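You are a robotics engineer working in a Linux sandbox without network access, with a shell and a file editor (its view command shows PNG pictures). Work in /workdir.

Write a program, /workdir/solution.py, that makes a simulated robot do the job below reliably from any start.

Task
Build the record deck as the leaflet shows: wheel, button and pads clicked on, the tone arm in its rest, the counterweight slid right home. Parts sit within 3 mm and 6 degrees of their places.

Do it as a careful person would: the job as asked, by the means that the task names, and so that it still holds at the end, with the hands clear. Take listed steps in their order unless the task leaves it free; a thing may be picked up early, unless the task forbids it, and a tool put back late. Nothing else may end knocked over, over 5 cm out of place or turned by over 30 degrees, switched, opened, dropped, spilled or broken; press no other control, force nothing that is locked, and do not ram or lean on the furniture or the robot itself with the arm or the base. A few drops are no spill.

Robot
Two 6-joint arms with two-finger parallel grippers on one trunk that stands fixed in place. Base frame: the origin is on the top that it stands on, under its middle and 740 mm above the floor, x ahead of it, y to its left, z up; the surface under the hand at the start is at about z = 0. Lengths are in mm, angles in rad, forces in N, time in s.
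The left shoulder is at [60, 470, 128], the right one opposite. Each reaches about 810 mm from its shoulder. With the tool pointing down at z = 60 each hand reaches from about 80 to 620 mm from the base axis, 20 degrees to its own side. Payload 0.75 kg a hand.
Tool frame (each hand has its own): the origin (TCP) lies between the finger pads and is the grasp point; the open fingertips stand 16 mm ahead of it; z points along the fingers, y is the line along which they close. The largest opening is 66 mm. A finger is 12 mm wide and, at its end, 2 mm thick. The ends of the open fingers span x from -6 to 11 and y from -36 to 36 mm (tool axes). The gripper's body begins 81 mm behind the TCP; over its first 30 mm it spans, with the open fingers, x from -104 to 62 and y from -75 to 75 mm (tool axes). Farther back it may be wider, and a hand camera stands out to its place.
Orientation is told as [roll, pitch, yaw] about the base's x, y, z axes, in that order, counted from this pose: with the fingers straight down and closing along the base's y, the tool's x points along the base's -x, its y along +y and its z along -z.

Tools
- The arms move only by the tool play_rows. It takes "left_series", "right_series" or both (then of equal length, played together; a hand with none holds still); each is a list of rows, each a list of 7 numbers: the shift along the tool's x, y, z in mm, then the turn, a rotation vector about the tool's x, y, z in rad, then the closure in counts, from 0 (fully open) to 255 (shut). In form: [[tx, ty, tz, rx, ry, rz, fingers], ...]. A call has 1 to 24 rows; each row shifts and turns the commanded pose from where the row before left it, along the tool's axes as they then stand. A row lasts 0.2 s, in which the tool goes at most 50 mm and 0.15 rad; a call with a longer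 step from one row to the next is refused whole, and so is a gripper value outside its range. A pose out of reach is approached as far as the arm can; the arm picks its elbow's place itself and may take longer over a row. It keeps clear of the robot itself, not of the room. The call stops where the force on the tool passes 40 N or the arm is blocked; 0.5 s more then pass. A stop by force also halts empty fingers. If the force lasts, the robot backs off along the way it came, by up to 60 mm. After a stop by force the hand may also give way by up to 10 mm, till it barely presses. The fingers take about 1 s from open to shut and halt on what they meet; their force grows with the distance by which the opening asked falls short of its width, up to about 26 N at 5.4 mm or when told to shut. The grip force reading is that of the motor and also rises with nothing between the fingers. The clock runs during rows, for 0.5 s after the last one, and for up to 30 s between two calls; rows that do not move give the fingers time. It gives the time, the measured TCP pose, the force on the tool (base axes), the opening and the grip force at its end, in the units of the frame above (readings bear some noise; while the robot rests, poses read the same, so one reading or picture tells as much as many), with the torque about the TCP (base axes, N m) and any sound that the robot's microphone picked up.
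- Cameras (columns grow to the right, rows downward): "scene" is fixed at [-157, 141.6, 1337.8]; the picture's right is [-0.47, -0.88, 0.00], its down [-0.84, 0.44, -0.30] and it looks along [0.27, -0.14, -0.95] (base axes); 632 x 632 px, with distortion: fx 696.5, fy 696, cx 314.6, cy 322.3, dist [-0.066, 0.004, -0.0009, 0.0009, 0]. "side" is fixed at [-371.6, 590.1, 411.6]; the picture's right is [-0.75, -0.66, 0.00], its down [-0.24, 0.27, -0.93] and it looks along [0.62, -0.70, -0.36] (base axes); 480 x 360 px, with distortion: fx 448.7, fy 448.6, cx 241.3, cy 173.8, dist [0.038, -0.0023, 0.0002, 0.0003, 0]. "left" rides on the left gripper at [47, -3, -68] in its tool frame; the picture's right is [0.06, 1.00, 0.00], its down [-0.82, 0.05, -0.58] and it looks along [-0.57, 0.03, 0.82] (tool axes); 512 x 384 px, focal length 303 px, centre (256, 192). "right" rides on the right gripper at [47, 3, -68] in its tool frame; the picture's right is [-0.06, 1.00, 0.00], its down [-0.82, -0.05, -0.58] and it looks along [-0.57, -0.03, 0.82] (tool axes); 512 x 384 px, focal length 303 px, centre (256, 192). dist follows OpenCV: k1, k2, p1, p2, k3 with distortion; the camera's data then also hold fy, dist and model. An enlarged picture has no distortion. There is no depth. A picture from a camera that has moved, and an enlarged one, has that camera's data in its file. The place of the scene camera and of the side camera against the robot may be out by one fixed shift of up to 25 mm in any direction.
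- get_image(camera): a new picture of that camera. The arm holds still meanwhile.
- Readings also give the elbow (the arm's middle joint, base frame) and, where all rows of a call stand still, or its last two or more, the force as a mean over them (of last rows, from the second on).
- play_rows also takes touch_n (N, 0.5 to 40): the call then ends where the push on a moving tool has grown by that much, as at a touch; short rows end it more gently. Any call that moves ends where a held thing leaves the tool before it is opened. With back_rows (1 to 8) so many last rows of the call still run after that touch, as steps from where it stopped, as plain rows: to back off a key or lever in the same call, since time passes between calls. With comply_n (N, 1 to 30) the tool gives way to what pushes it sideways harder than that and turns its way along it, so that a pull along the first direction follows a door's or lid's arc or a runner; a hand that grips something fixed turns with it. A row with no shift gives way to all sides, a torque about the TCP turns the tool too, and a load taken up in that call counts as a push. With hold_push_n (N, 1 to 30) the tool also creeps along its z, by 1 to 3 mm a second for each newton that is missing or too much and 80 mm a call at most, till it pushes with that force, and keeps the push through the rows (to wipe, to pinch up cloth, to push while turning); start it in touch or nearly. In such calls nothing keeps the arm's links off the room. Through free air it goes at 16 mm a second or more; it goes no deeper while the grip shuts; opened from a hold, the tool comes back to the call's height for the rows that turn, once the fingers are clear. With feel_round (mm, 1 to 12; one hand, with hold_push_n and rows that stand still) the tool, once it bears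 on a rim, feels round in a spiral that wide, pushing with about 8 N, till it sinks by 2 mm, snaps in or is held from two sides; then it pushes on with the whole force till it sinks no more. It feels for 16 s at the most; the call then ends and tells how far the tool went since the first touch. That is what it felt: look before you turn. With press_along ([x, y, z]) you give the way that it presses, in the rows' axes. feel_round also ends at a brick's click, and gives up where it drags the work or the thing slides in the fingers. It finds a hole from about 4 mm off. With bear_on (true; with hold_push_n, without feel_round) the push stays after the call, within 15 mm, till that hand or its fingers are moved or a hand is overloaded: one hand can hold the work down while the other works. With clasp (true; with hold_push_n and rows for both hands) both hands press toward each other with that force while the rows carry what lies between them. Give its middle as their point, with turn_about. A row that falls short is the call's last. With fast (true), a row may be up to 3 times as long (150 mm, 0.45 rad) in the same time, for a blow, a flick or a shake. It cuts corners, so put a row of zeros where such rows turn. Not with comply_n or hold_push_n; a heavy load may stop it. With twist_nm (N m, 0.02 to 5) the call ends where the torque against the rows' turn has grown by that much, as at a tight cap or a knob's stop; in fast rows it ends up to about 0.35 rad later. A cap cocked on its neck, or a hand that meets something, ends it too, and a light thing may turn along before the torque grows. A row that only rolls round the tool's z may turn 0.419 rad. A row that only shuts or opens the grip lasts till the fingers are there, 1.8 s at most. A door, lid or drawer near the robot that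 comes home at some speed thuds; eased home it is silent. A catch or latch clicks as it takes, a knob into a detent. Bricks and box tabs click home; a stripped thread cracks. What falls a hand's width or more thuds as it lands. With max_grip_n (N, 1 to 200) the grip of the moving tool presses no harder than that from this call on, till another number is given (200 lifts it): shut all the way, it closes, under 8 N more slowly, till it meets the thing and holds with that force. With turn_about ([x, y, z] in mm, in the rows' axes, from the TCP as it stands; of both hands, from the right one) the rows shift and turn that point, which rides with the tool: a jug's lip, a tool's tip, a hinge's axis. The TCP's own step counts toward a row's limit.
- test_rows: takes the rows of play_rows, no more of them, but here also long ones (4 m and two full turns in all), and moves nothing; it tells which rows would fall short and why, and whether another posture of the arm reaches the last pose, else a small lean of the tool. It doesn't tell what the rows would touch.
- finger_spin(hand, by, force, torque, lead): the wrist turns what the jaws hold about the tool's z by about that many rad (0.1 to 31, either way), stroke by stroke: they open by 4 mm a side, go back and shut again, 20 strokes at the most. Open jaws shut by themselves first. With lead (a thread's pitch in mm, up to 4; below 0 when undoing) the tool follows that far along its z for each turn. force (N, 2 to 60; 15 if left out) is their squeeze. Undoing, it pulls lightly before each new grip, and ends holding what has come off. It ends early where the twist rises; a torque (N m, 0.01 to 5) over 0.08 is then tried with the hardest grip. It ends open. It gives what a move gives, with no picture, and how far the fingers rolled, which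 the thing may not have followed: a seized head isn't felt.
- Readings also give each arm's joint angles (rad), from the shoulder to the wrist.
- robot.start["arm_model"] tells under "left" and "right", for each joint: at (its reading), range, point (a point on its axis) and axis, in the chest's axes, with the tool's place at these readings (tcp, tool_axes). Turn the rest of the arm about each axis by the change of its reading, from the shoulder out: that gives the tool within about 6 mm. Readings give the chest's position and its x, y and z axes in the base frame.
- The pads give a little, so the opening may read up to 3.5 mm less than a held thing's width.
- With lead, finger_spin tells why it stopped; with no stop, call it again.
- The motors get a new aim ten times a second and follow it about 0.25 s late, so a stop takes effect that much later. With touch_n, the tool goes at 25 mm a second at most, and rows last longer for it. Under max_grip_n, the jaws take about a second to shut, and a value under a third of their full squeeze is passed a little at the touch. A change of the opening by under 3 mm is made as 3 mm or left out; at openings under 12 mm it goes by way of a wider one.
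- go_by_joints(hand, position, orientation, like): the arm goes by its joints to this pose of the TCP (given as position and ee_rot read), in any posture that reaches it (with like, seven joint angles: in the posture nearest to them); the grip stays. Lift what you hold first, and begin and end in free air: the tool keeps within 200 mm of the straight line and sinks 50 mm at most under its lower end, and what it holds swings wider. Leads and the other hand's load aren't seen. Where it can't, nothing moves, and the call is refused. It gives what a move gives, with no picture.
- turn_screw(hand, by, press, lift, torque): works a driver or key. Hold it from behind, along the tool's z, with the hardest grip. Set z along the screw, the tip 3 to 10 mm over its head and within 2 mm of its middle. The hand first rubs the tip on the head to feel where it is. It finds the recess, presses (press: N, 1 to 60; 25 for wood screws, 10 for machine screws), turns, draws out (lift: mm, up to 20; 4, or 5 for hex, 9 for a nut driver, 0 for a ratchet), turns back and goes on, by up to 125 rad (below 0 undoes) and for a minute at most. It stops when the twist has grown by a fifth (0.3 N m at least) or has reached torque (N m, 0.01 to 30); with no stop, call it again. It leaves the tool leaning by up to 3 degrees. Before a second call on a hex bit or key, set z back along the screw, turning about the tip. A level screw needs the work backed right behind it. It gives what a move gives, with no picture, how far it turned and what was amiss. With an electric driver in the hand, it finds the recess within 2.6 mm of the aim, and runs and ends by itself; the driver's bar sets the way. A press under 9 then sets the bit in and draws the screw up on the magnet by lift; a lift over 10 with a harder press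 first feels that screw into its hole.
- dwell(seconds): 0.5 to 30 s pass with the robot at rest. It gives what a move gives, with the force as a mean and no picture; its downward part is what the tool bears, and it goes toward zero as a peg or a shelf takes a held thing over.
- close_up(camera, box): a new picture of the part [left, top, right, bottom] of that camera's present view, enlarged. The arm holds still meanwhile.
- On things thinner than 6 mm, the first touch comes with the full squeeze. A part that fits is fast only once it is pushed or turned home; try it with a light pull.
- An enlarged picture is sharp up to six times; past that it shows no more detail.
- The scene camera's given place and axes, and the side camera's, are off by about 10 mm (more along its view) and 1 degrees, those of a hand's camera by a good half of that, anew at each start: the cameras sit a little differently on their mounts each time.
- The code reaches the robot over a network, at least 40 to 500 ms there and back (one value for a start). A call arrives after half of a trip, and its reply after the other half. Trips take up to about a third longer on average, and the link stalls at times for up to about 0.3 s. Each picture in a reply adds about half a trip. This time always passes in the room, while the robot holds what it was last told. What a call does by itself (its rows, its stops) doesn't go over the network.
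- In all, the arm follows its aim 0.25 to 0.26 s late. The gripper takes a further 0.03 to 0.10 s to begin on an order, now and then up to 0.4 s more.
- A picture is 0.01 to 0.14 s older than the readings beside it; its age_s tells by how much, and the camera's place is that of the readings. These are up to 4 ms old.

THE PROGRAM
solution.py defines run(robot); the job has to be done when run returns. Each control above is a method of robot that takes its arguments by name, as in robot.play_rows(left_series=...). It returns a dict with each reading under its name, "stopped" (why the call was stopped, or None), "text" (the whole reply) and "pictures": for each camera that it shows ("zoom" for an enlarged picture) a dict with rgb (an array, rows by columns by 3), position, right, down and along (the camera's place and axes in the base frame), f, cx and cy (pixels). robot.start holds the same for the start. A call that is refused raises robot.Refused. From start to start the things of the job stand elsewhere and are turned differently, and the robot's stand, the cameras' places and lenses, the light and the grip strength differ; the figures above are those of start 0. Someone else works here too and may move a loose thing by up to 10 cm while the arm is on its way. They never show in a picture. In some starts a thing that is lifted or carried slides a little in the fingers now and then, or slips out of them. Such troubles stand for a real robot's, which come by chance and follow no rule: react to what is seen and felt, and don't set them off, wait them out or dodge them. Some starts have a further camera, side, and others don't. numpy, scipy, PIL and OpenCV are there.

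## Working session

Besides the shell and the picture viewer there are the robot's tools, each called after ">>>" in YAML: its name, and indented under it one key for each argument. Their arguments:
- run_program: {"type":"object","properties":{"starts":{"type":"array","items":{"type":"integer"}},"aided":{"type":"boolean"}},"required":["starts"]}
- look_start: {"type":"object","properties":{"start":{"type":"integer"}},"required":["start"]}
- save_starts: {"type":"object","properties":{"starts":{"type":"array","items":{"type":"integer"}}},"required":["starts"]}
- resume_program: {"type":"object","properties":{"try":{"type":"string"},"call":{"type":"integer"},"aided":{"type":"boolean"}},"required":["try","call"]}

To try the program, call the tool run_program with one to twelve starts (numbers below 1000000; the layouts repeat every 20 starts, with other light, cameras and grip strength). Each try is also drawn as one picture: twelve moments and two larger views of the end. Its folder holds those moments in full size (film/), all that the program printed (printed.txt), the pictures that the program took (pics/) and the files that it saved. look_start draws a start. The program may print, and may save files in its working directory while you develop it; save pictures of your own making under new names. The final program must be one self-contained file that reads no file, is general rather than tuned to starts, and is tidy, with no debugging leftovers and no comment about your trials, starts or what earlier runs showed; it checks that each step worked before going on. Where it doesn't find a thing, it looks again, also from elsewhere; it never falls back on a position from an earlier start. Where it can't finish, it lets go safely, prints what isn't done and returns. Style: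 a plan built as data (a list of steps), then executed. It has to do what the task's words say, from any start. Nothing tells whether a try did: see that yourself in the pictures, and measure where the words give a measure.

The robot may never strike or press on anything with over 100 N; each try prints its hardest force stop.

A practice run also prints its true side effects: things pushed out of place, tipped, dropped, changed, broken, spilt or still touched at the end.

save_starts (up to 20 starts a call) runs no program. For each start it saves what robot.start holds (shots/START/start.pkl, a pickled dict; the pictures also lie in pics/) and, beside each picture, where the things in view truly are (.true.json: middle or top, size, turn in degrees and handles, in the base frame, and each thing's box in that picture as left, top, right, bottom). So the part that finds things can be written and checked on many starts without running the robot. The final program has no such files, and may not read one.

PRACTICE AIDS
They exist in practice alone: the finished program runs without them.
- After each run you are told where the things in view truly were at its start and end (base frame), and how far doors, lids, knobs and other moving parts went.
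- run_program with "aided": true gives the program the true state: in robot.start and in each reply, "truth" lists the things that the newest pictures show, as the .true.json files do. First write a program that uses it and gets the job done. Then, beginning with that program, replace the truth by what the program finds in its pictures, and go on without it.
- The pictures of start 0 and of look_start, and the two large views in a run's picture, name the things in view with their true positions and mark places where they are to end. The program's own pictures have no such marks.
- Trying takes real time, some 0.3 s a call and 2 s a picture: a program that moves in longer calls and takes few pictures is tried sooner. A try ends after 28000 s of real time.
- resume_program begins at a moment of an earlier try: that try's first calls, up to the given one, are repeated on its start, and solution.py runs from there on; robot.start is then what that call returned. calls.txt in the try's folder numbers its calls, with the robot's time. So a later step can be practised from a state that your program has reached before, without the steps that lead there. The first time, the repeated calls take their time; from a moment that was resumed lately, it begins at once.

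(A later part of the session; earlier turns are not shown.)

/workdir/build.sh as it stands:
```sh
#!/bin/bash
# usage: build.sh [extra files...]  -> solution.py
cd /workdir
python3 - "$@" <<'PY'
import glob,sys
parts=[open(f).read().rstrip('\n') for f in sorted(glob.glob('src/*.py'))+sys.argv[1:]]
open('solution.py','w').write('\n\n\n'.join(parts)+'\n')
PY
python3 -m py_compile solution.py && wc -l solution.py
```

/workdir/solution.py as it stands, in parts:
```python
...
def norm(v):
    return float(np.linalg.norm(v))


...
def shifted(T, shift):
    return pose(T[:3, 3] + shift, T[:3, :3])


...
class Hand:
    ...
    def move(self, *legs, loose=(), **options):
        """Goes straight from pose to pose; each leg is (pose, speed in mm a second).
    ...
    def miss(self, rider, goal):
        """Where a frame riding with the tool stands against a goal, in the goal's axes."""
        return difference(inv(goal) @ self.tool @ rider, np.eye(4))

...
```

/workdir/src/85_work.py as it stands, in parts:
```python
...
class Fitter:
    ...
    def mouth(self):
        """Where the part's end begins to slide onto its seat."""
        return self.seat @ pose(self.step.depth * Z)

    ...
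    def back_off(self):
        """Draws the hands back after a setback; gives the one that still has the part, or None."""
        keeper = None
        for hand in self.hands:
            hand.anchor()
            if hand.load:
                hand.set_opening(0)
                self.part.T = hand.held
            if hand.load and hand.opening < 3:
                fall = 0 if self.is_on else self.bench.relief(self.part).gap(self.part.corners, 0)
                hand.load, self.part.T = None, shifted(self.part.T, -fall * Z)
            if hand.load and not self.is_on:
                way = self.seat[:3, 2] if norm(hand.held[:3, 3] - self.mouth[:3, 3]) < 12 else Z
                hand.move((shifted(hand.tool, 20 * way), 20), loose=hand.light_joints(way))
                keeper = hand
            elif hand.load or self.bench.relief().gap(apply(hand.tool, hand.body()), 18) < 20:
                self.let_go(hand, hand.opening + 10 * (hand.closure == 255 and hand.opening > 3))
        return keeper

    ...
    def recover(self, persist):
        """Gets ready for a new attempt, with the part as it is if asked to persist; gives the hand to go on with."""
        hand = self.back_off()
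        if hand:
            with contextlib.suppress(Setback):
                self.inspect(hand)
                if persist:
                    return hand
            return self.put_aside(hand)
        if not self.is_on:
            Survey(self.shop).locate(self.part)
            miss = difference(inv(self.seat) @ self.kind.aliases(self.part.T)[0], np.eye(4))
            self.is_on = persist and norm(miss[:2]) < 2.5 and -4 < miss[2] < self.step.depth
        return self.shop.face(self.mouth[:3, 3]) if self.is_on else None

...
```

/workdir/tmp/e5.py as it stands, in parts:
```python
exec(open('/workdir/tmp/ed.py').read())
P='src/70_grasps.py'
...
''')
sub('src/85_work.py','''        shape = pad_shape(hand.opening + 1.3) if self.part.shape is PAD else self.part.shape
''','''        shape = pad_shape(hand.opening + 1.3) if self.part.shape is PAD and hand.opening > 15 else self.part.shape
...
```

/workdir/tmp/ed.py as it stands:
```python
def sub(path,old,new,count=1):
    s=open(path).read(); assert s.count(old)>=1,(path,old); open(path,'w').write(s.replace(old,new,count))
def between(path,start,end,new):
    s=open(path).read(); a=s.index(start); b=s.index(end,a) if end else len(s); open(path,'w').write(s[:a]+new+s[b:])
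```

```bash
cd /workdir; cp tmp/final_v2.py solution.py; cut -c1-220 runs/064_start212/log.txt
```

```text
inspect #5 s0.66 h8 d(0.9 -0.6 0.2 -0.0 -0.3 3.5) v1 open 21.5 
miss (-1.6 0.9 15.6 -3.8 -0.0 -0.1)
let go at (31.3 0.9 11.3) rot(-4.0 -0.0 0.0) F(1.8 1.5 -0.8)
== weight work clock 1264.7 cpu 1
PRINT weight: injected
back_off #14   
 place_parts 2 views; missing ['weight'] 1s  leads (342.1 -130.8 49.2) (342.1 -130.8 49.2)
 place_parts 5 views; missing [] 3s weight(342.3 -131.4 49.2) leads
 place_parts 6 views; missing [] 3s weight(342.2 -131.5 48.9) leads
locate #54  (342.2 -131.5 48.9) 
 confirm #58 s0.55 d(0.3 0.5 1.3 0.0 0.2 0.6) v2  
 way_into_the_open #58  [20.  0.  0.] 
 inspect #64 s0.63 h8 d(-0.1 -0.2 -0.1 0.0 -0.5 0.1) v3 open 21.5 
take #64  right cost 7.7 lean 60 w23 op41 short0 tool(9.1 0.0 9.8) 
refit #68 s0.72 d(-1.7 1.4 -0.1 0.0 -0.0 1.2) v4 rot(0.0 0.0 0.6) 
inspect #70 s0.58 h9 d(-0.0 -0.0 0.0 -0.0 0.2 0.0) v5 open 21.5 
 settle #72  (0.0 0.0 5.9) 
 inspect #74 s0.63 h9 d(0.0 -0.0 -0.0 0.0 -0.1 -0.0) v6 open 21.5 
slip_on #74  True (0.4 -0.8 -3.1) F(0.4 -0.4 -1.0) 
drive #80  (0.5 -0.5 16.2) (0.6 0.0 10.6) (-0.1 -0.3 4.7) (0.7 0.1 2.4) (1.0 -0.1 1.8)3 (0.6 -1.5 -1.7)7 F(7.9 2.1 0.8) 
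let go at (-1.0 0.3 -1.7) rot(-1.8 -11.6 -170.2) F(7.9 2.1 0.8)
 refit #84 s0.68 d(-0.2 -0.0 -0.6 -0.0 -0.0 -0.1) v7 rot(-0.0 -0.0 0.5) 
standing_out #84 s0.63 d(1.7 0.1 0.3 0.0 -0.2 0.0) v8 1.7 
  approach #87  right cost 0.0 q(52.3 17.3 90.1 3.3 72.0 -38.3) 
  settle #89  (0.1 -0.4 5.1) (-0.1 0.3 5.1) 
 pinch #91   
squeeze #94   
 refit #96 s0.60 d(1.6 -0.4 -0.4 0.0 -0.0 -0.2) v9 rot(0.0 -0.0 0.3) 
standing_out #96 s0.77 d(-0.0 -0.2 0.2 0.0 -0.3 -0.1) v10 -0.0 
calls 96 real 213.8313717842102 cpu 18.600764686 MB 343
```

```bash
cd /workdir; python3 - <<'E'
exec(open('/workdir/tmp/ed.py').read())
sub('src/85_work.py','''            self.is_on = persist and norm(miss[:2]) < 2.5 and -4 < miss[2] < self.step.depth
''','''            may_stay = persist or self.step.part in self.bench.seated
            self.is_on = may_stay and norm(miss[:2]) < 4 and -4 < miss[2] < self.step.depth
''')
E
echo '{"pkl":1,"attempts":6}' > dev/cfg.json; ./build.sh; awk 'length>120' solution.py | wc -l; cp solution.py tmp/final_v3.py; diff tmp/final_v2.py solution.py; (timeout 400 python3 dev/mock.py 139 &  timeout 400 python3 dev/mock.py 9 ; wait)
```

```text
2513 solution.py
0
2068a2069,2083
>     def way_into_the_open(self, gripper):
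>         """The shortest level shift of the part and the gripper's points after which nothing overhangs it, or None."""
>         corners, relief = self.part.corners, self.bench.relief(self.part)
>         roofs = [self.bench[name] for name in LOOSE_PIECES
>                  if name in self.bench.seated and self.bench[name].corners[:, 2].min() > corners[:, 2].mean()]
>         roof, ground = Relief(roofs), self.bench.relief(self.part, *roofs)
>         if not roof.under(corners, 2).any():
>             return np.zeros(3)
>         for length, spin in itertools.product((10, 20, 30, 45), ANY_TURN):
>             ways = np.outer(np.arange(5, length + 1, 5), spin[:3, 0]) + 3 * Z
>             if not roof.under(corners + ways[-1], 7).any() and all(
>                     min(ground.gap(corners + way, 2), relief.gap(gripper + way, 2)) > 0 for way in ways):
>                 return length * spin[:3, 0]
>         return None
> 
2080a2096,2098
>         aside = self.way_into_the_open(apply(tool, gripper_points(round(carry.grasp.width))))
>         if aside is None:
>             return None
2086a2105,2106
>         if aside.any():
>             hand.move((shifted(hand.tool, 3 * Z), 20), (shifted(hand.tool, 3 * Z + aside), 20))
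2161,2164c2181
<         """Slips the part onto its seat, slides it home as far as the fingers have room, and lets go.
< 
<         A pad is left loose on its pin, by which it turns the platter back to its place.
<         """
---
>         """Slips the part onto its seat, slides it home and lets go."""
2173,2176c2190,2194
<             hand.move((shifted(self.mouth @ aim @ inv(hand.load_pose), 6 * axis), 25))
<             if self.slip_on(hand, aim):
<                 break
<             hand.move((shifted(hand.tool, 20 * axis), 25))
---
>             near = shifted(self.mouth @ aim @ inv(hand.load_pose), 6 * axis)
>             hand.move((near, 25))
>             if self.slip_on(hand, aim) and self.slide_home(hand, hold):
>                 return self.let_go(hand, hold.opening)
>             hand.move((shifted(hand.tool, (14 + (near - hand.tool)[:3, 3] @ axis) * axis), 25))
2178,2180c2196,2203
<         else:
<             raise Setback("it doesn't slip onto its seat")
<         self.is_on = True
---
>         raise Setback("it doesn't slip onto its seat")
> 
>     def slide_home(self, hand, hold):
>         """Slides the part on as far as the fingers have room; tells whether it will stay there when they open.
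> 
>         A pad is left loose on its pin, by which it turns the platter back to its place.
>         """
>         self.is_on, is_upright = True, self.seat[2, 2] > 0.9
2184,2188c2207,2215
<         else:
<             grip, force = pose(apply(inv(hand.load_pose), PAD_POINT)[2] * Z), 18 if axis[2] > 0.9 else 7
<             end = self.seat @ pose((hold.short or -GIVE * self.step.clicks) * Z) @ spin
<             hand.drive(hand.load_pose @ grip, end @ grip, force, not self.kind.is_round)
<         self.let_go(hand, hold.opening)
---
>             return True
>         grip = pose(apply(inv(hand.load_pose), PAD_POINT)[2] * Z)
>         end = hold.part @ pose((hold.short or -GIVE * self.step.clicks) * Z)
>         left = hand.drive(hand.load_pose @ grip, end @ grip, 18 if is_upright else 7, not self.kind.is_round)
>         if left > 4 and not is_upright:
>             self.is_on = False
>             self.inspect(hand, firm=False)
>             self.is_on = hand.miss(hand.load_pose, self.seat)[2] < self.step.depth / 2
>         return self.is_on
2236c2263,2264
<         if best.support < 0.25 or norm(miss[:2]) > 2 or norm(miss[3:6 if shape is TONE_ARM else 5]) > 4.5 * DEG:
---
>         aside, askew = norm(miss[:2]), norm(miss[3:6 if shape is TONE_ARM else 5])
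>         if best.support < 0.25 or aside > (2 if miss[2] > step.depth / 2 else 4) or askew > 4.5 * DEG:
2361a2390
>                 self.shop.refit(self.bench["plinth"], [hand.look()], self.mouth[:3, 3])
2423c2452,2453
<             self.is_on = persist and norm(miss[:2]) < 2.5 and -4 < miss[2] < self.step.depth
---
>             may_stay = persist or self.step.part in self.bench.seated
>             self.is_on = may_stay and norm(miss[:2]) < 4 and -4 < miss[2] < self.step.depth
2461c2491
< CARRIERS = ("bearing", "spindle", "pillar")
---
> CARRIERS = ("bearing", "spindle", "platter", "pillar")
9 bea:r7 spi:r3 whe:r10 but:r4 pla:l4 NOSIGHT pad:l8 detour0 detour0 detour0 detour0 pad:l8 pad:l17 detour0 detour0 res:r3 pil:r3 ton:r4 wei:r8 [The deck is built.] 517 calls 58s
139 bea:r7 bea:r9 spi:r5 spi:r8 whe:r6 whe:l9 but:r4 pla:l4 pad:l7 pad:l7 pad:l7 res:r3 pil:r3 ton:r4 wei:r8 [The deck is built.] 556 calls 78s
```

```bash
cd /workdir; python3 - <<'E'
exec(open('/workdir/tmp/ed.py').read())
sub('src/85_work.py','''self.mouth[:3, 3]) < 12 else Z
                hand.move((shifted(hand.tool, 20 * way), 20)''','''self.mouth[:3, 3]) < 25 else Z
                hand.move((shifted(hand.tool, 28 * way), 20)''')
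E
./build.sh; cp solution.py tmp/final_v3.py; grep -n "28 \* way" solution.py
```

```text
2513 solution.py
2420:                hand.move((shifted(hand.tool, 28 * way), 20), loose=hand.light_joints(way))
```

>>> run_program:
  starts: [214,215,216,217,218,219,223]

```text
start 214: the program ran to its end; ended at 1238 s after 679 calls; force stops 0; side effects: none; picture: runs/065_start214/film.png
truly, at the start (base frame, mm): brass bearing middle [251.0, -184.0, 24.0], turned -94.0 degrees; platter spindle middle [329.0, -197.0, 45.0], turned -54.0 degrees; spoked platter middle [390.0, 300.0, 31.0], turned -90.0 degrees; arm pillar middle [483.0, -183.0, 44.0], turned 179.0 degrees; arm rest middle [445.0, -199.0, 44.0], turned -94.0 degrees; silver tone arm middle [346.0, -332.0, 30.0], turned -94.0 degrees; counterweight middle [445.0, -282.0, 19.0], turned -161.0 degrees; drive wheel middle [261.0, -284.0, 20.0], turned -57.0 degrees; cream start button middle [374.0, -245.0, 17.0], turned 172.0 degrees; red record pad middle [271.0, 332.0, 14.0], turned -22.0 degrees; red record pad middle [184.0, 233.0, 6.0], turned -154.0 degrees; red record pad middle [231.0, 208.0, 14.0], turned 88.0 degrees; record deck plinth middle [320.0, 20.0, 26.0], turned -90.0 degrees; parts board middle [345.0, -266.0, 17.0], turned -94.0 degrees; leaflet middle [610.0, 20.0, 133.0], turned -90.0 degrees; parts board middle [350.0, 300.0, 14.0], turned -90.0 degrees
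truly, at the end (base frame, mm): brass bearing middle [320.0, 55.0, 32.0], turned -49.0 degrees; platter spindle middle [320.0, 55.0, 52.0], turned -42.0 degrees; spoked platter middle [320.0, 56.0, 66.0], turned -90.0 degrees; arm pillar middle [365.0, -75.0, 52.0], turned -155.0 degrees; arm rest middle [285.0, -75.0, 52.0], turned -92.0 degrees; silver tone arm middle [311.0, -75.0, 84.0], turned -90.0 degrees; counterweight middle [382.0, -76.0, 84.0], turned 90.0 degrees; drive wheel middle [391.0, 126.0, 56.0], turned -92.0 degrees; cream start button middle [241.0, -36.0, 50.0], turned -168.0 degrees; red record pad middle [292.0, 104.0, 75.0], turned -77.0 degrees; red record pad middle [292.0, 7.0, 75.0], turned -48.0 degrees; red record pad middle [376.0, 56.0, 75.0], turned -96.0 degrees; parts board middle [348.0, 301.0, 14.0], turned -90.0 degrees; parts board middle [345.0, -266.0, 17.0], turned -94.0 degrees
pad 1: it isn't where it was
The deck is built.

start 215: the program ran to its end; ended at 1093 s after 663 calls; force stops 0; side effects: none; picture: runs/065_start215/film.png
truly, at the start (base frame, mm): brass bearing middle [200.0, -235.0, 24.0], turned -90.0 degrees; platter spindle middle [305.0, -227.0, 45.0], turned -175.0 degrees; spoked platter middle [340.0, 250.0, 31.0], turned -90.0 degrees; arm pillar middle [365.0, -177.0, 36.0], turned 29.0 degrees; arm rest middle [395.0, -235.0, 44.0], turned -90.0 degrees; silver tone arm middle [306.0, -375.0, 30.0], turned -90.0 degrees; counterweight middle [412.0, -324.0, 19.0], turned 15.0 degrees; drive wheel middle [222.0, -335.0, 20.0], turned 14.0 degrees; cream start button middle [340.0, -267.0, 17.0], turned 79.0 degrees; red record pad middle [194.0, 327.0, 14.0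], turned -111.0 degrees; red record pad middle [123.0, 256.0, 6.0], turned -37.0 degrees; red record pad middle [166.0, 131.0, 10.0], turned 103.0 degrees; record deck plinth middle [270.0, -30.0, 26.0], turned -90.0 degrees; leaflet middle [560.0, -34.0, 133.0], turned -92.0 degrees; parts board middle [300.0, 250.0, 14.0], turned -90.0 degrees; parts board middle [300.0, -310.0, 17.0], turned -90.0 degrees
truly, at the end (base frame, mm): brass bearing middle [270.0, 5.0, 32.0], turned 6.0 degrees; platter spindle middle [270.0, 5.0, 53.0], turned 179.0 degrees; spoked platter middle [269.0, 6.0, 66.0], turned -91.0 degrees; arm pillar middle [315.0, -125.0, 52.0], turned -12.0 degrees; arm rest middle [235.0, -125.0, 52.0], turned -90.0 degrees; silver tone arm middle [262.0, -124.0, 84.0], turned -91.0 degrees; counterweight middle [332.0, -125.0, 84.0], turned 90.0 degrees; drive wheel middle [341.0, 77.0, 56.0], turned -94.0 degrees; cream start button middle [191.0, -86.0, 50.0], turned -101.0 degrees; red record pad middle [241.0, -42.0, 75.0], turned 10.0 degrees; red record pad middle [325.0, 5.0, 75.0], turned 59.0 degrees; red record pad middle [242.0, 55.0, 75.0], turned -50.0 degrees; parts board middle [300.0, -310.0, 17.0], turned -90.0 degrees; parts board middle [299.0, 250.0, 14.0], turned -90.0 degrees
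The deck is built.

start 216: the program ran to its end; ended at 1381 s after 736 calls; force stops 0; side effects: none; picture: runs/065_start216/film.png
truly, at the start (base frame, mm): brass bearing middle [152.0, -193.0, 16.0], turned -176.0 degrees; platter spindle middle [293.0, -206.0, 45.0], turned -179.0 degrees; spoked platter middle [330.0, 239.0, 31.0], turned -91.0 degrees; arm pillar middle [429.0, -377.0, 44.0], turned -159.0 degrees; arm rest middle [395.0, -235.0, 44.0], turned -90.0 degrees; silver tone arm middle [306.0, -375.0, 30.0], turned -90.0 degrees; counterweight middle [343.0, -291.0, 19.0], turned 103.0 degrees; drive wheel middle [123.0, -346.0, 12.0], turned -26.0 degrees; cream start button middle [273.0, -282.0, 17.0], turned 6.0 degrees; red record pad middle [180.0, 330.0, 14.0], turned 83.0 degrees; red record pad middle [99.0, 246.0, 6.0], turned 170.0 degrees; red record pad middle [184.0, 180.0, 14.0], turned -91.0 degrees; record deck plinth middle [270.0, -30.0, 26.0], turned -90.0 degrees; parts board middle [300.0, -310.0, 17.0], turned -90.0 degrees; leaflet middle [558.0, -42.0, 133.0], turned -90.0 degrees; parts board middle [290.0, 239.0, 14.0], turned -91.0 degrees
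truly, at the end (base frame, mm): brass bearing middle [270.0, 5.0, 32.0], turned -177.0 degrees; platter spindle middle [270.0, 5.0, 53.0], turned -170.0 degrees; spoked platter middle [270.0, 5.0, 66.0], turned -89.0 degrees; arm pillar middle [315.0, -125.0, 52.0], turned -105.0 degrees; arm rest middle [235.0, -125.0, 52.0], turned -90.0 degrees; silver tone arm middle [262.0, -125.0, 84.0], turned -89.0 degrees; counterweight middle [333.0, -124.0, 84.0], turned -89.0 degrees; drive wheel middle [341.0, 76.0, 56.0], turned -74.0 degrees; cream start button middle [191.0, -86.0, 50.0], turned 8.0 degrees; red record pad middle [326.0, 6.0, 75.0], turned -148.0 degrees; red record pad middle [241.0, 53.0, 75.0], turned -169.0 degrees; red record pad middle [242.0, -44.0, 75.0], turned -122.0 degrees; parts board middle [300.0, -309.0, 17.0], turned -90.0 degrees; parts board middle [290.0, 239.0, 14.0], turned -91.0 degrees
pad 2: it doesn't slip onto its seat
The deck is built.

start 217: the program ran to its end; ended at 1303 s after 742 calls; force stops 0; side effects: none; picture: runs/065_start217/film.png
truly, at the start (base frame, mm): brass bearing middle [164.0, -249.0, 24.0], turned 85.0 degrees; platter spindle middle [416.0, -282.0, 45.0], turned -144.0 degrees; spoked platter middle [342.0, 237.0, 31.0], turned -92.0 degrees; arm pillar middle [449.0, -337.0, 36.0], turned 127.0 degrees; arm rest middle [395.0, -235.0, 44.0], turned -90.0 degrees; silver tone arm middle [306.0, -375.0, 30.0], turned -90.0 degrees; counterweight middle [375.0, -305.0, 19.0], turned -90.0 degrees; drive wheel middle [123.0, -260.0, 12.0], turned 14.0 degrees; cream start button middle [311.0, -313.0, 17.0], turned -38.0 degrees; red record pad middle [227.0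, 335.0, 14.0], turned -74.0 degrees; red record pad middle [127.0, 272.0, 6.0], turned 72.0 degrees; red record pad middle [182.0, 143.0, 14.0], turned 48.0 degrees; parts board middle [300.0, -310.0, 17.0], turned -90.0 degrees; parts board middle [302.0, 238.0, 14.0], turned -92.0 degrees; record deck plinth middle [270.0, -30.0, 26.0], turned -90.0 degrees; leaflet middle [560.0, -30.0, 133.0], turned -90.0 degrees
truly, at the end (base frame, mm): brass bearing middle [270.0, 5.0, 32.0], turned 79.0 degrees; platter spindle middle [270.0, 5.0, 53.0], turned -110.0 degrees; spoked platter middle [270.0, 5.0, 66.0], turned -91.0 degrees; arm pillar middle [315.0, -125.0, 52.0], turned 146.0 degrees; arm rest middle [235.0, -125.0, 52.0], turned -92.0 degrees; silver tone arm middle [261.0, -124.0, 84.0], turned -91.0 degrees; counterweight middle [332.0, -125.0, 84.0], turned -91.0 degrees; drive wheel middle [341.0, 76.0, 56.0], turned -48.0 degrees; cream start button middle [191.0, -86.0, 50.0], turned -9.0 degrees; red record pad middle [326.0, 4.0, 75.0], turned 45.0 degrees; red record pad middle [241.0, -43.0, 75.0], turned 169.0 degrees; red record pad middle [243.0, 54.0, 75.0], turned 73.0 degrees; parts board middle [299.0, -310.0, 17.0], turned -90.0 degrees; parts board middle [302.0, 238.0, 14.0], turned -92.0 degrees
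The deck is built.

start 218: the program ran to its end; ended at 1482 s after 687 calls; force stops 0; side effects: none; picture: runs/065_start218/film.png
truly, at the start (base frame, mm): brass bearing middle [97.0, -225.0, 16.0], turned -65.0 degrees; platter spindle middle [269.0, -418.0, 45.0], turned -72.0 degrees; spoked platter middle [340.0, 244.0, 31.0], turned -94.0 degrees; arm pillar middle [283.0, -235.0, 44.0], turned -171.0 degrees; arm rest middle [391.0, -236.0, 44.0], turned -89.0 degrees; silver tone arm middle [306.0, -378.0, 30.0], turned -88.0 degrees; counterweight middle [418.0, -268.0, 20.0], turned 87.0 degrees; drive wheel middle [167.0, -352.0, 19.0], turned 167.0 degrees; cream start button middle [328.0, -275.0, 17.0], turned -163.0 degrees; red record pad middle [204.0, 345.0, 14.0], turned -154.0 degrees; red record pad middle [15.0, 189.0, 6.0], turned -19.0 degrees; red record pad middle [191.0, 193.0, 14.0], turned -94.0 degrees; record deck plinth middle [270.0, -30.0, 26.0], turned -90.0 degrees; leaflet middle [563.0, -51.0, 133.0], turned -91.0 degrees; parts board middle [298.0, -313.0, 17.0], turned -89.0 degrees; parts board middle [300.0, 247.0, 14.0], turned -94.0 degrees
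truly, at the end (base frame, mm): brass bearing middle [270.0, 5.0, 32.0], turned 144.0 degrees; platter spindle middle [270.0, 5.0, 52.0], turned -9.0 degrees; spoked platter middle [270.0, 5.0, 66.0], turned -90.0 degrees; arm pillar middle [315.0, -125.0, 52.0], turned -149.0 degrees; arm rest middle [235.0, -125.0, 52.0], turned -91.0 degrees; silver tone arm middle [261.0, -125.0, 84.0], turned -90.0 degrees; counterweight middle [332.0, -125.0, 84.0], turned -91.0 degrees; drive wheel middle [341.0, 76.0, 56.0], turned -72.0 degrees; cream start button middle [191.0, -86.0, 50.0], turned 0.0 degrees; red record pad middle [326.0, 5.0, 75.0], turned 45.0 degrees; red record pad middle [242.0, 54.0, 75.0], turned 23.0 degrees; red record pad middle [241.0, -43.0, 76.0], turned 56.0 degrees; parts board middle [298.0, -313.0, 17.0], turned -89.0 degrees; parts board middle [300.0, 247.0, 14.0], turned -94.0 degrees
bearing: stopped in row 5 (right hand): the held thing left the tool; the commanded pose is now the measured one
The deck is built.

start 219: the program ran to its end; ended at 1317 s after 791 calls; force stops 0; side effects: none; picture: runs/065_start219/film.png
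truly, at the start (base frame, mm): brass bearing middle [256.0, -133.0, 10.0], turned 6.0 degrees; platter spindle middle [536.0, -246.0, 10.0], turned -79.0 degrees; spoked platter middle [390.0, 300.0, 31.0], turned -90.0 degrees; arm pillar middle [387.0, -227.0, 44.0], turned -14.0 degrees; arm rest middle [445.0, -185.0, 44.0], turned -90.0 degrees; silver tone arm middle [356.0, -325.0, 30.0], turned -90.0 degrees; counterweight middle [446.0, -239.0, 19.0], turned 145.0 degrees; drive wheel middle [253.0, -230.0, 20.0], turned -92.0 degrees; cream start button middle [330.0, -255.0, 17.0], turned -90.0 degrees; red record pad middle [263.0, 378.0, 14.0], turned 92.0 degrees; red record pad middle [168.0, 254.0, 6.0], turned -97.0 degrees; red record pad middle [245.0, 240.0, 14.0], turned -90.0 degrees; record deck plinth middle [320.0, 20.0, 26.0], turned -90.0 degrees; parts board middle [350.0, -260.0, 17.0], turned -90.0 degrees; parts board middle [350.0, 300.0, 14.0], turned -90.0 degrees; leaflet middle [604.0, 24.0, 133.0], turned -90.0 degrees
truly, at the end (base frame, mm): brass bearing middle [320.0, 55.0, 32.0], turned 65.0 degrees; platter spindle middle [320.0, 55.0, 52.0], turned -4.0 degrees; spoked platter middle [320.0, 56.0, 66.0], turned -89.0 degrees; arm pillar middle [365.0, -75.0, 52.0], turned 11.0 degrees; arm rest middle [285.0, -75.0, 52.0], turned -88.0 degrees; silver tone arm middle [311.0, -76.0, 84.0], turned -89.0 degrees; counterweight middle [382.0, -75.0, 84.0], turned 91.0 degrees; drive wheel middle [391.0, 126.0, 56.0], turned 18.0 degrees; cream start button middle [241.0, -36.0, 50.0], turned -61.0 degrees; red record pad middle [293.0, 7.0, 75.0], turned 163.0 degrees; red record pad middle [291.0, 104.0, 75.0], turned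 -25.0 degrees; red record pad middle [376.0, 56.0, 75.0], turned 139.0 degrees; parts board middle [349.0, 301.0, 14.0], turned -90.0 degrees; parts board middle [350.0, -260.0, 17.0], turned -90.0 degrees
spindle: it isn't where it was
The deck is built.

start 223: the program ran to its end; ended at 1000 s after 603 calls; force stops 0; side effects: none; picture: runs/065_start223/film.png
truly, at the start (base frame, mm): brass bearing middle [161.0, -234.0, 24.0], turned -69.0 degrees; platter spindle middle [417.0, -277.0, 45.0], turned -101.0 degrees; spoked platter middle [340.0, 250.0, 31.0], turned -90.0 degrees; arm pillar middle [321.0, -177.0, 36.0], turned -49.0 degrees; arm rest middle [395.0, -235.0, 44.0], turned -90.0 degrees; silver tone arm middle [306.0, -375.0, 30.0], turned -90.0 degrees; counterweight middle [345.0, -258.0, 19.0], turned 86.0 degrees; drive wheel middle [151.0, -297.0, 14.0], turned -169.0 degrees; cream start button middle [297.0, -258.0, 17.0], turned -128.0 degrees; red record pad middle [221.0, 353.0, 14.0], turned -105.0 degrees; red record pad middle [200.0, 215.0, 14.0], turned -141.0 degrees; red record pad middle [164.0, 162.0, 14.0], turned -161.0 degrees; record deck plinth middle [270.0, -30.0, 26.0], turned -90.0 degrees; parts board middle [300.0, -310.0, 17.0], turned -90.0 degrees; leaflet middle [560.0, -30.0, 133.0], turned -90.0 degrees; parts board middle [300.0, 250.0, 14.0], turned -90.0 degrees
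truly, at the end (base frame, mm): brass bearing middle [270.0, 5.0, 32.0], turned -83.0 degrees; platter spindle middle [270.0, 5.0, 53.0], turned 14.0 degrees; spoked platter middle [270.0, 5.0, 66.0], turned -91.0 degrees; arm pillar middle [315.0, -125.0, 52.0], turned -101.0 degrees; arm rest middle [235.0, -125.0, 52.0], turned -89.0 degrees; silver tone arm middle [262.0, -125.0, 84.0], turned -90.0 degrees; counterweight middle [332.0, -125.0, 84.0], turned 90.0 degrees; drive wheel middle [341.0, 76.0, 56.0], turned -73.0 degrees; cream start button middle [191.0, -86.0, 50.0], turned -49.0 degrees; red record pad middle [326.0, 5.0, 75.0], turned 53.0 degrees; red record pad middle [241.0, -43.0, 75.0], turned 178.0 degrees; red record pad middle [242.0, 54.0, 75.0], turned -115.0 degrees; parts board middle [300.0, -310.0, 17.0], turned -90.0 degrees; parts board middle [300.0, 251.0, 14.0], turned -90.0 degrees
The deck is built.
```

```bash
cd /workdir; cmp solution.py tmp/final_v3.py && echo same
```

```text
same
```

>>> run_program:
  starts: [220,221,222,224,225,229,232]

```text
start 220: the program ran to its end; ended at 1333 s after 714 calls; force stops 0; side effects: none; picture: runs/066_start220/film.png
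truly, at the start (base frame, mm): brass bearing middle [186.0, -220.0, 24.0], turned -107.0 degrees; platter spindle middle [419.0, -274.0, 45.0], turned -104.0 degrees; spoked platter middle [340.0, 250.0, 31.0], turned -90.0 degrees; arm pillar middle [434.0, -340.0, 44.0], turned 39.0 degrees; arm rest middle [395.0, -235.0, 44.0], turned -90.0 degrees; silver tone arm middle [306.0, -375.0, 30.0], turned -90.0 degrees; counterweight middle [357.0, -269.0, 19.0], turned 109.0 degrees; drive wheel middle [131.0, -294.0, 12.0], turned 165.0 degrees; cream start button middle [322.0, -310.0, 17.0], turned -84.0 degrees; red record pad middle [151.0, 316.0, 10.0], turned 73.0 degrees; red record pad middle [42.0, 289.0, 6.0], turned -117.0 degrees; red record pad middle [204.0, 147.0, 14.0], turned -2.0 degrees; parts board middle [300.0, -310.0, 17.0], turned -90.0 degrees; parts board middle [300.0, 250.0, 14.0], turned -90.0 degrees; record deck plinth middle [270.0, -30.0, 26.0], turned -90.0 degrees
truly, at the end (base frame, mm): brass bearing middle [270.0, 5.0, 32.0], turned -180.0 degrees; platter spindle middle [270.0, 5.0, 53.0], turned 28.0 degrees; spoked platter middle [270.0, 6.0, 66.0], turned -89.0 degrees; arm pillar middle [315.0, -125.0, 52.0], turned 79.0 degrees; arm rest middle [235.0, -125.0, 52.0], turned -90.0 degrees; silver tone arm middle [260.0, -125.0, 84.0], turned -90.0 degrees; counterweight middle [331.0, -125.0, 84.0], turned 90.0 degrees; drive wheel middle [341.0, 76.0, 56.0], turned -72.0 degrees; cream start button middle [191.0, -86.0, 50.0], turned -39.0 degrees; red record pad middle [326.0, 6.0, 75.0], turned -74.0 degrees; red record pad middle [241.0, 54.0, 75.0], turned -126.0 degrees; red record pad middle [243.0, -43.0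, 75.0], turned 14.0 degrees; parts board middle [300.0, -310.0, 17.0], turned -90.0 degrees; parts board middle [300.0, 250.0, 14.0], turned -90.0 degrees
The deck is built.

start 221: the program ran to its end; ended at 1391 s after 659 calls; force stops 0; side effects: none; picture: runs/066_start221/film.png
truly, at the start (base frame, mm): brass bearing middle [237.0, -134.0, 10.0], turned -9.0 degrees; platter spindle middle [485.0, -256.0, 45.0], turned -99.0 degrees; spoked platter middle [373.0, 286.0, 31.0], turned -91.0 degrees; arm pillar middle [365.0, -436.0, 11.0], turned -2.0 degrees; arm rest middle [445.0, -185.0, 44.0], turned -90.0 degrees; silver tone arm middle [356.0, -325.0, 30.0], turned -90.0 degrees; counterweight middle [443.0, -226.0, 19.0], turned -156.0 degrees; drive wheel middle [246.0, -287.0, 19.0], turned 21.0 degrees; cream start button middle [379.0, -238.0, 17.0], turned -37.0 degrees; red record pad middle [220.0, 388.0, 14.0], turned -75.0 degrees; red record pad middle [133.0, 252.0, 6.0], turned -108.0 degrees; red record pad middle [227.0, 228.0, 14.0], turned -91.0 degrees; record deck plinth middle [320.0, 20.0, 26.0], turned -90.0 degrees; parts board middle [350.0, -260.0, 17.0], turned -90.0 degrees; leaflet middle [603.0, 78.0, 133.0], turned -89.0 degrees; parts board middle [333.0, 286.0, 14.0], turned -91.0 degrees
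truly, at the end (base frame, mm): brass bearing middle [320.0, 55.0, 32.0], turned 120.0 degrees; platter spindle middle [320.0, 55.0, 52.0], turned -63.0 degrees; spoked platter middle [320.0, 55.0, 66.0], turned -91.0 degrees; arm pillar middle [365.0, -75.0, 52.0], turned -95.0 degrees; arm rest middle [285.0, -75.0, 52.0], turned -91.0 degrees; silver tone arm middle [311.0, -75.0, 84.0], turned -90.0 degrees; counterweight middle [382.0, -74.0, 84.0], turned 90.0 degrees; drive wheel middle [391.0, 126.0, 56.0], turned -94.0 degrees; cream start button middle [241.0, -36.0, 50.0], turned -6.0 degrees; red record pad middle [291.0, 7.0, 75.0], turned 134.0 degrees; red record pad middle [293.0, 104.0, 75.0], turned -64.0 degrees; red record pad middle [376.0, 54.0, 75.0], turned 126.0 degrees; parts board middle [333.0, 287.0, 14.0], turned -91.0 degrees; parts board middle [350.0, -260.0, 17.0], turned -90.0 degrees
The deck is built.

start 222: the program ran to its end; ended at 1213 s after 712 calls; force stops 0; side effects: none; picture: runs/066_start222/film.png
truly, at the start (base frame, mm): brass bearing middle [200.0, -160.0, 16.0], turned 125.0 degrees; platter spindle middle [291.0, -144.0, 37.0], turned -46.0 degrees; spoked platter middle [374.0, 287.0, 31.0], turned -91.0 degrees; arm pillar middle [474.0, -246.0, 44.0], turned -102.0 degrees; arm rest middle [445.0, -185.0, 44.0], turned -90.0 degrees; silver tone arm middle [356.0, -325.0, 30.0], turned -90.0 degrees; counterweight middle [409.0, -290.0, 19.0], turned 156.0 degrees; drive wheel middle [237.0, -214.0, 20.0], turned -32.0 degrees; cream start button middle [385.0, -237.0, 17.0], turned 107.0 degrees; red record pad middle [236.0, 385.0, 14.0], turned 117.0 degrees; red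 record pad middle [204.0, 303.0, 14.0], turned 114.0 degrees; red record pad middle [208.0, 229.0, 14.0], turned -113.0 degrees; record deck plinth middle [320.0, 20.0, 26.0], turned -90.0 degrees; parts board middle [350.0, -260.0, 17.0], turned -90.0 degrees; leaflet middle [610.0, 20.0, 133.0], turned -90.0 degrees; parts board middle [334.0, 288.0, 14.0], turned -91.0 degrees
truly, at the end (base frame, mm): brass bearing middle [320.0, 55.0, 32.0], turned 109.0 degrees; platter spindle middle [320.0, 56.0, 52.0], turned -57.0 degrees; spoked platter middle [320.0, 56.0, 66.0], turned -91.0 degrees; arm pillar middle [365.0, -75.0, 52.0], turned -65.0 degrees; arm rest middle [285.0, -75.0, 52.0], turned -91.0 degrees; silver tone arm middle [311.0, -75.0, 84.0], turned -90.0 degrees; counterweight middle [382.0, -75.0, 84.0], turned -90.0 degrees; drive wheel middle [391.0, 126.0, 56.0], turned 56.0 degrees; cream start button middle [241.0, -36.0, 50.0], turned 143.0 degrees; red record pad middle [293.0, 105.0, 75.0], turned 73.0 degrees; red record pad middle [291.0, 8.0, 75.0], turned -161.0 degrees; red record pad middle [376.0, 55.0, 75.0], turned 51.0 degrees; parts board middle [334.0, 288.0, 14.0], turned -91.0 degrees; parts board middle [350.0, -260.0, 17.0], turned -90.0 degrees
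The deck is built.

start 224: the program ran to its end; ended at 1097 s after 664 calls; force stops 0; side effects: none; picture: runs/066_start224/film.png
truly, at the start (base frame, mm): brass bearing middle [164.0, -190.0, 10.0], turned -170.0 degrees; platter spindle middle [370.0, -458.0, 10.0], turned -180.0 degrees; spoked platter middle [339.0, 281.0, 31.0], turned -86.0 degrees; arm pillar middle [295.0, -211.0, 44.0], turned -137.0 degrees; arm rest middle [387.0, -235.0, 44.0], turned -86.0 degrees; silver tone arm middle [308.0, -381.0, 30.0], turned -86.0 degrees; counterweight middle [454.0, -287.0, 6.0], turned -77.0 degrees; drive wheel middle [197.0, -282.0, 19.0], turned -2.0 degrees; cream start button middle [327.0, -316.0, 17.0], turned -74.0 degrees; red record pad middle [159.0, 337.0, 14.0], turned 180.0 degrees; red record pad middle [184.0, 254.0, 14.0], turned -75.0 degrees; red record pad middle [205.0, 183.0, 14.0], turned -174.0 degrees; record deck plinth middle [270.0, -30.0, 26.0], turned -90.0 degrees; leaflet middle [566.0, -75.0, 133.0], turned -89.0 degrees; parts board middle [299.0, 278.0, 14.0], turned -86.0 degrees; parts board middle [298.0, -317.0, 17.0], turned -86.0 degrees
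truly, at the end (base frame, mm): brass bearing middle [270.0, 5.0, 32.0], turned -161.0 degrees; platter spindle middle [270.0, 5.0, 52.0], turned 76.0 degrees; spoked platter middle [270.0, 6.0, 66.0], turned -90.0 degrees; arm pillar middle [315.0, -125.0, 52.0], turned -124.0 degrees; arm rest middle [235.0, -125.0, 52.0], turned -92.0 degrees; silver tone arm middle [260.0, -125.0, 84.0], turned -90.0 degrees; counterweight middle [331.0, -126.0, 84.0], turned -91.0 degrees; drive wheel middle [341.0, 76.0, 56.0], turned -63.0 degrees; cream start button middle [191.0, -86.0, 50.0], turned -35.0 degrees; red record pad middle [242.0, 54.0, 75.0], turned 137.0 degrees; red record pad middle [326.0, 6.0, 75.0], turned 172.0 degrees; red record pad middle [242.0, -43.0, 75.0], turned -30.0 degrees; parts board middle [297.0, -317.0, 17.0], turned -86.0 degrees; parts board middle [299.0, 279.0, 14.0], turned -86.0 degrees
The deck is built.

start 225: the program ran to its end; ended at 1264 s after 754 calls; force stops 0; side effects: none; picture: runs/066_start225/film.png
truly, at the start (base frame, mm): brass bearing middle [227.0, -166.0, 24.0], turned 53.0 degrees; platter spindle middle [458.0, -81.0, 10.0], turned -179.0 degrees; spoked platter middle [384.0, 316.0, 31.0], turned -91.0 degrees; arm pillar middle [313.0, -372.0, 44.0], turned -136.0 degrees; arm rest middle [443.0, -192.0, 44.0], turned -91.0 degrees; silver tone arm middle [351.0, -330.0, 30.0], turned -91.0 degrees; counterweight middle [505.0, -269.0, 6.0], turned 100.0 degrees; drive wheel middle [211.0, -265.0, 20.0], turned 60.0 degrees; cream start button middle [377.0, -216.0, 17.0], turned -134.0 degrees; red record pad middle [255.0, 411.0, 14.0], turned -76.0 degrees; red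 record pad middle [210.0, 288.0, 14.0], turned -5.0 degrees; red record pad middle [201.0, 187.0, 6.0], turned 2.0 degrees; record deck plinth middle [320.0, 20.0, 26.0], turned -90.0 degrees; leaflet middle [608.0, 28.0, 133.0], turned -89.0 degrees; parts board middle [347.0, -264.0, 17.0], turned -91.0 degrees; parts board middle [344.0, 317.0, 14.0], turned -91.0 degrees
truly, at the end (base frame, mm): brass bearing middle [320.0, 55.0, 32.0], turned 94.0 degrees; platter spindle middle [320.0, 56.0, 53.0], turned -94.0 degrees; spoked platter middle [320.0, 55.0, 66.0], turned -89.0 degrees; arm pillar middle [365.0, -75.0, 52.0], turned -107.0 degrees; arm rest middle [285.0, -75.0, 52.0], turned -91.0 degrees; silver tone arm middle [311.0, -75.0, 84.0], turned -90.0 degrees; counterweight middle [381.0, -75.0, 84.0], turned -90.0 degrees; drive wheel middle [391.0, 126.0, 56.0], turned -109.0 degrees; cream start button middle [241.0, -36.0, 50.0], turned -117.0 degrees; red record pad middle [376.0, 56.0, 75.0], turned -68.0 degrees; red record pad middle [292.0, 7.0, 75.0], turned 103.0 degrees; red record pad middle [291.0, 104.0, 75.0], turned -127.0 degrees; parts board middle [344.0, 317.0, 14.0], turned -91.0 degrees; parts board middle [346.0, -264.0, 17.0], turned -91.0 degrees
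spindle: it isn't where it was
pad 1: it doesn't slip onto its seat
The deck is built.

start 229: the program ran to its end; ended at 1183 s after 605 calls; force stops 0; side effects: none; picture: runs/066_start229/film.png
truly, at the start (base frame, mm): brass bearing middle [211.0, -224.0, 24.0], turned -15.0 degrees; platter spindle middle [499.0, -348.0, 37.0], turned -111.0 degrees; spoked platter middle [378.0, 262.0, 31.0], turned -89.0 degrees; arm pillar middle [433.0, -427.0, 36.0], turned -22.0 degrees; arm rest middle [437.0, -221.0, 44.0], turned -89.0 degrees; silver tone arm middle [351.0, -363.0, 30.0], turned -89.0 degrees; counterweight middle [427.0, -267.0, 20.0], turned -113.0 degrees; drive wheel middle [217.0, -265.0, 20.0], turned -81.0 degrees; cream start button middle [360.0, -279.0, 17.0], turned -77.0 degrees; red record pad middle [205.0, 340.0, 14.0], turned 78.0 degrees; red record pad middle [167.0, 185.0, 6.0], turned -101.0 degrees; red record pad middle [229.0, 140.0, 10.0], turned 164.0 degrees; parts board middle [338.0, 261.0, 14.0], turned -89.0 degrees; parts board middle [344.0, -298.0, 17.0], turned -89.0 degrees; record deck plinth middle [320.0, -30.0, 26.0], turned -90.0 degrees
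truly, at the end (base frame, mm): brass bearing middle [320.0, 5.0, 32.0], turned -15.0 degrees; platter spindle middle [320.0, 6.0, 53.0], turned -65.0 degrees; spoked platter middle [319.0, 6.0, 66.0], turned -91.0 degrees; arm pillar middle [365.0, -125.0, 52.0], turned 26.0 degrees; arm rest middle [285.0, -125.0, 52.0], turned -90.0 degrees; silver tone arm middle [311.0, -125.0, 84.0], turned -90.0 degrees; counterweight middle [382.0, -125.0, 84.0], turned 90.0 degrees; drive wheel middle [391.0, 76.0, 56.0], turned -75.0 degrees; cream start button middle [241.0, -86.0, 50.0], turned -54.0 degrees; red record pad middle [375.0, 4.0, 75.0], turned -138.0 degrees; red record pad middle [290.0, -42.0, 75.0], turned -4.0 degrees; red record pad middle [293.0, 55.0, 75.0], turned 159.0 degrees; parts board middle [344.0, -298.0, 17.0], turned -89.0 degrees; parts board middle [338.0, 262.0, 14.0], turned -89.0 degrees
The deck is built.

start 232: the program ran to its end; ended at 1194 s after 658 calls; force stops 0; side effects: none; picture: runs/066_start232/film.png
truly, at the start (base frame, mm): brass bearing middle [193.0, -188.0, 14.0], turned 173.0 degrees; platter spindle middle [334.0, -315.0, 45.0], turned 116.0 degrees; spoked platter middle [332.0, 257.0, 31.0], turned -84.0 degrees; arm pillar middle [304.0, -224.0, 44.0], turned -9.0 degrees; arm rest middle [399.0, -229.0, 44.0], turned -89.0 degrees; silver tone arm middle [313.0, -371.0, 30.0], turned -89.0 degrees; counterweight middle [406.0, -266.0, 19.0], turned -21.0 degrees; drive wheel middle [180.0, -356.0, 19.0], turned -9.0 degrees; cream start button middle [278.0, -273.0, 17.0], turned -171.0 degrees; red record pad middle [152.0, 333.0, 14.0], turned 146.0 degrees; red record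 pad middle [209.0, 265.0, 14.0], turned -67.0 degrees; red record pad middle [193.0, 146.0, 14.0], turned -106.0 degrees; record deck plinth middle [270.0, -30.0, 26.0], turned -90.0 degrees; parts board middle [305.0, -306.0, 17.0], turned -89.0 degrees; leaflet middle [560.0, -30.0, 133.0], turned -90.0 degrees; parts board middle [292.0, 252.0, 14.0], turned -84.0 degrees
truly, at the end (base frame, mm): brass bearing middle [270.0, 5.0, 32.0], turned 4.0 degrees; platter spindle middle [270.0, 5.0, 53.0], turned 169.0 degrees; spoked platter middle [270.0, 6.0, 66.0], turned -91.0 degrees; arm pillar middle [315.0, -125.0, 52.0], turned 9.0 degrees; arm rest middle [235.0, -125.0, 52.0], turned -90.0 degrees; silver tone arm middle [261.0, -124.0, 84.0], turned -90.0 degrees; counterweight middle [332.0, -125.0, 84.0], turned 89.0 degrees; drive wheel middle [341.0, 76.0, 56.0], turned -72.0 degrees; cream start button middle [191.0, -86.0, 50.0], turned 20.0 degrees; red record pad middle [243.0, 54.0, 75.0], turned 92.0 degrees; red record pad middle [242.0, -43.0, 75.0], turned 55.0 degrees; red record pad middle [326.0, 5.0, 75.0], turned -3.0 degrees; parts board middle [306.0, -306.0, 17.0], turned -89.0 degrees; parts board middle [292.0, 253.0, 14.0], turned -84.0 degrees
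The deck is built.
```

```bash
cd /workdir && cmp solution.py tmp/final_v3.py && echo same && wc -l solution.py && python -m py_compile solution.py && echo ok && ls runs | tail -16 && ls runs/066_start232
```

```text
same
2513 solution.py
ok
063_start212
064_start212
065_start214
065_start215
065_start216
065_start217
065_start218
065_start219
065_start223
066_start220
066_start221
066_start222
066_start224
066_start225
066_start229
066_start232
calls.txt
film
film.png
pics
printed.txt
solution.py
```

View /workdir/runs/066_start232/film.png

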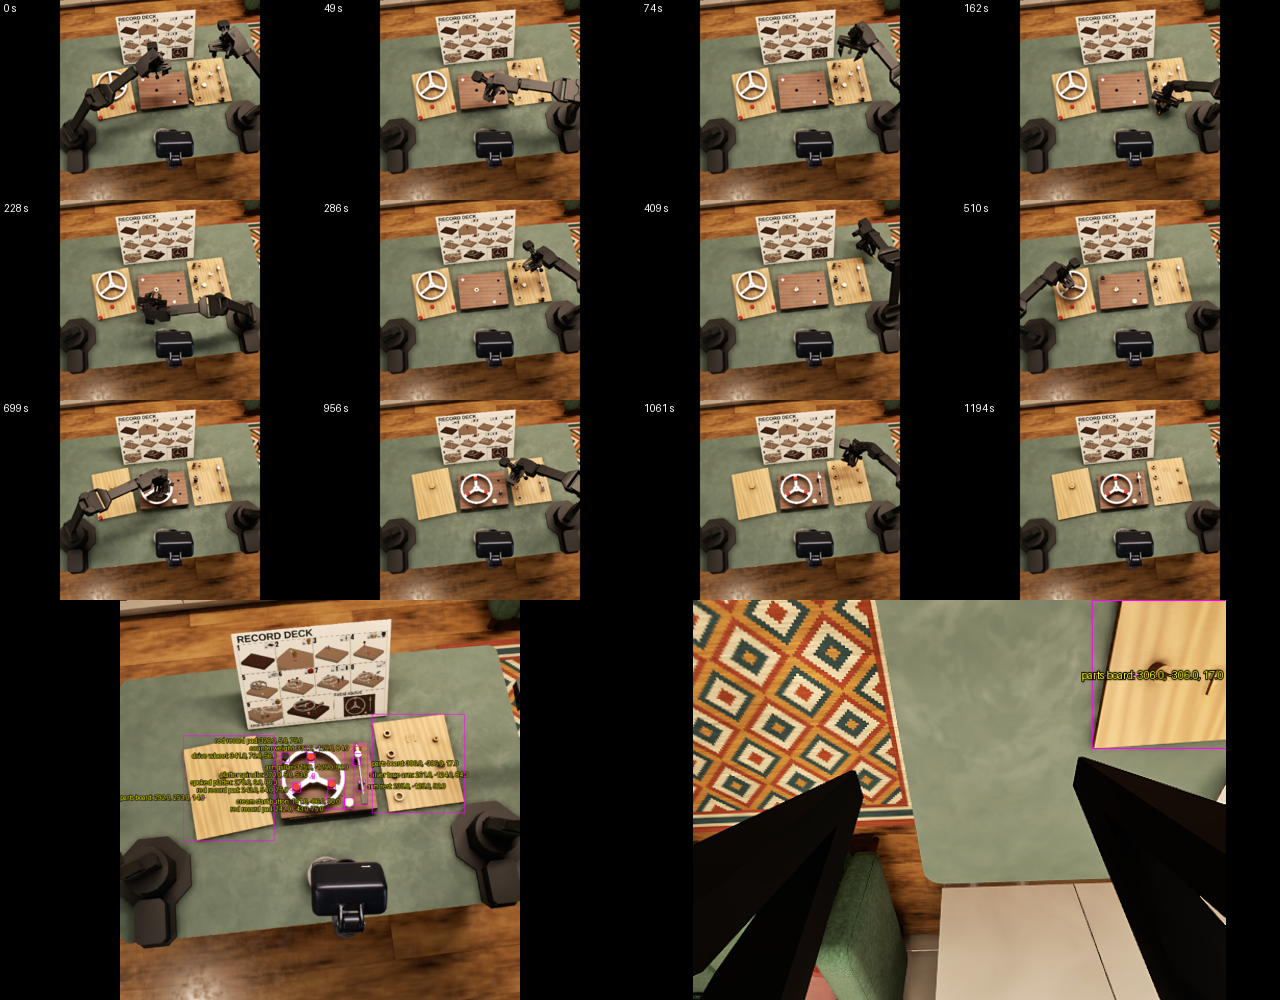

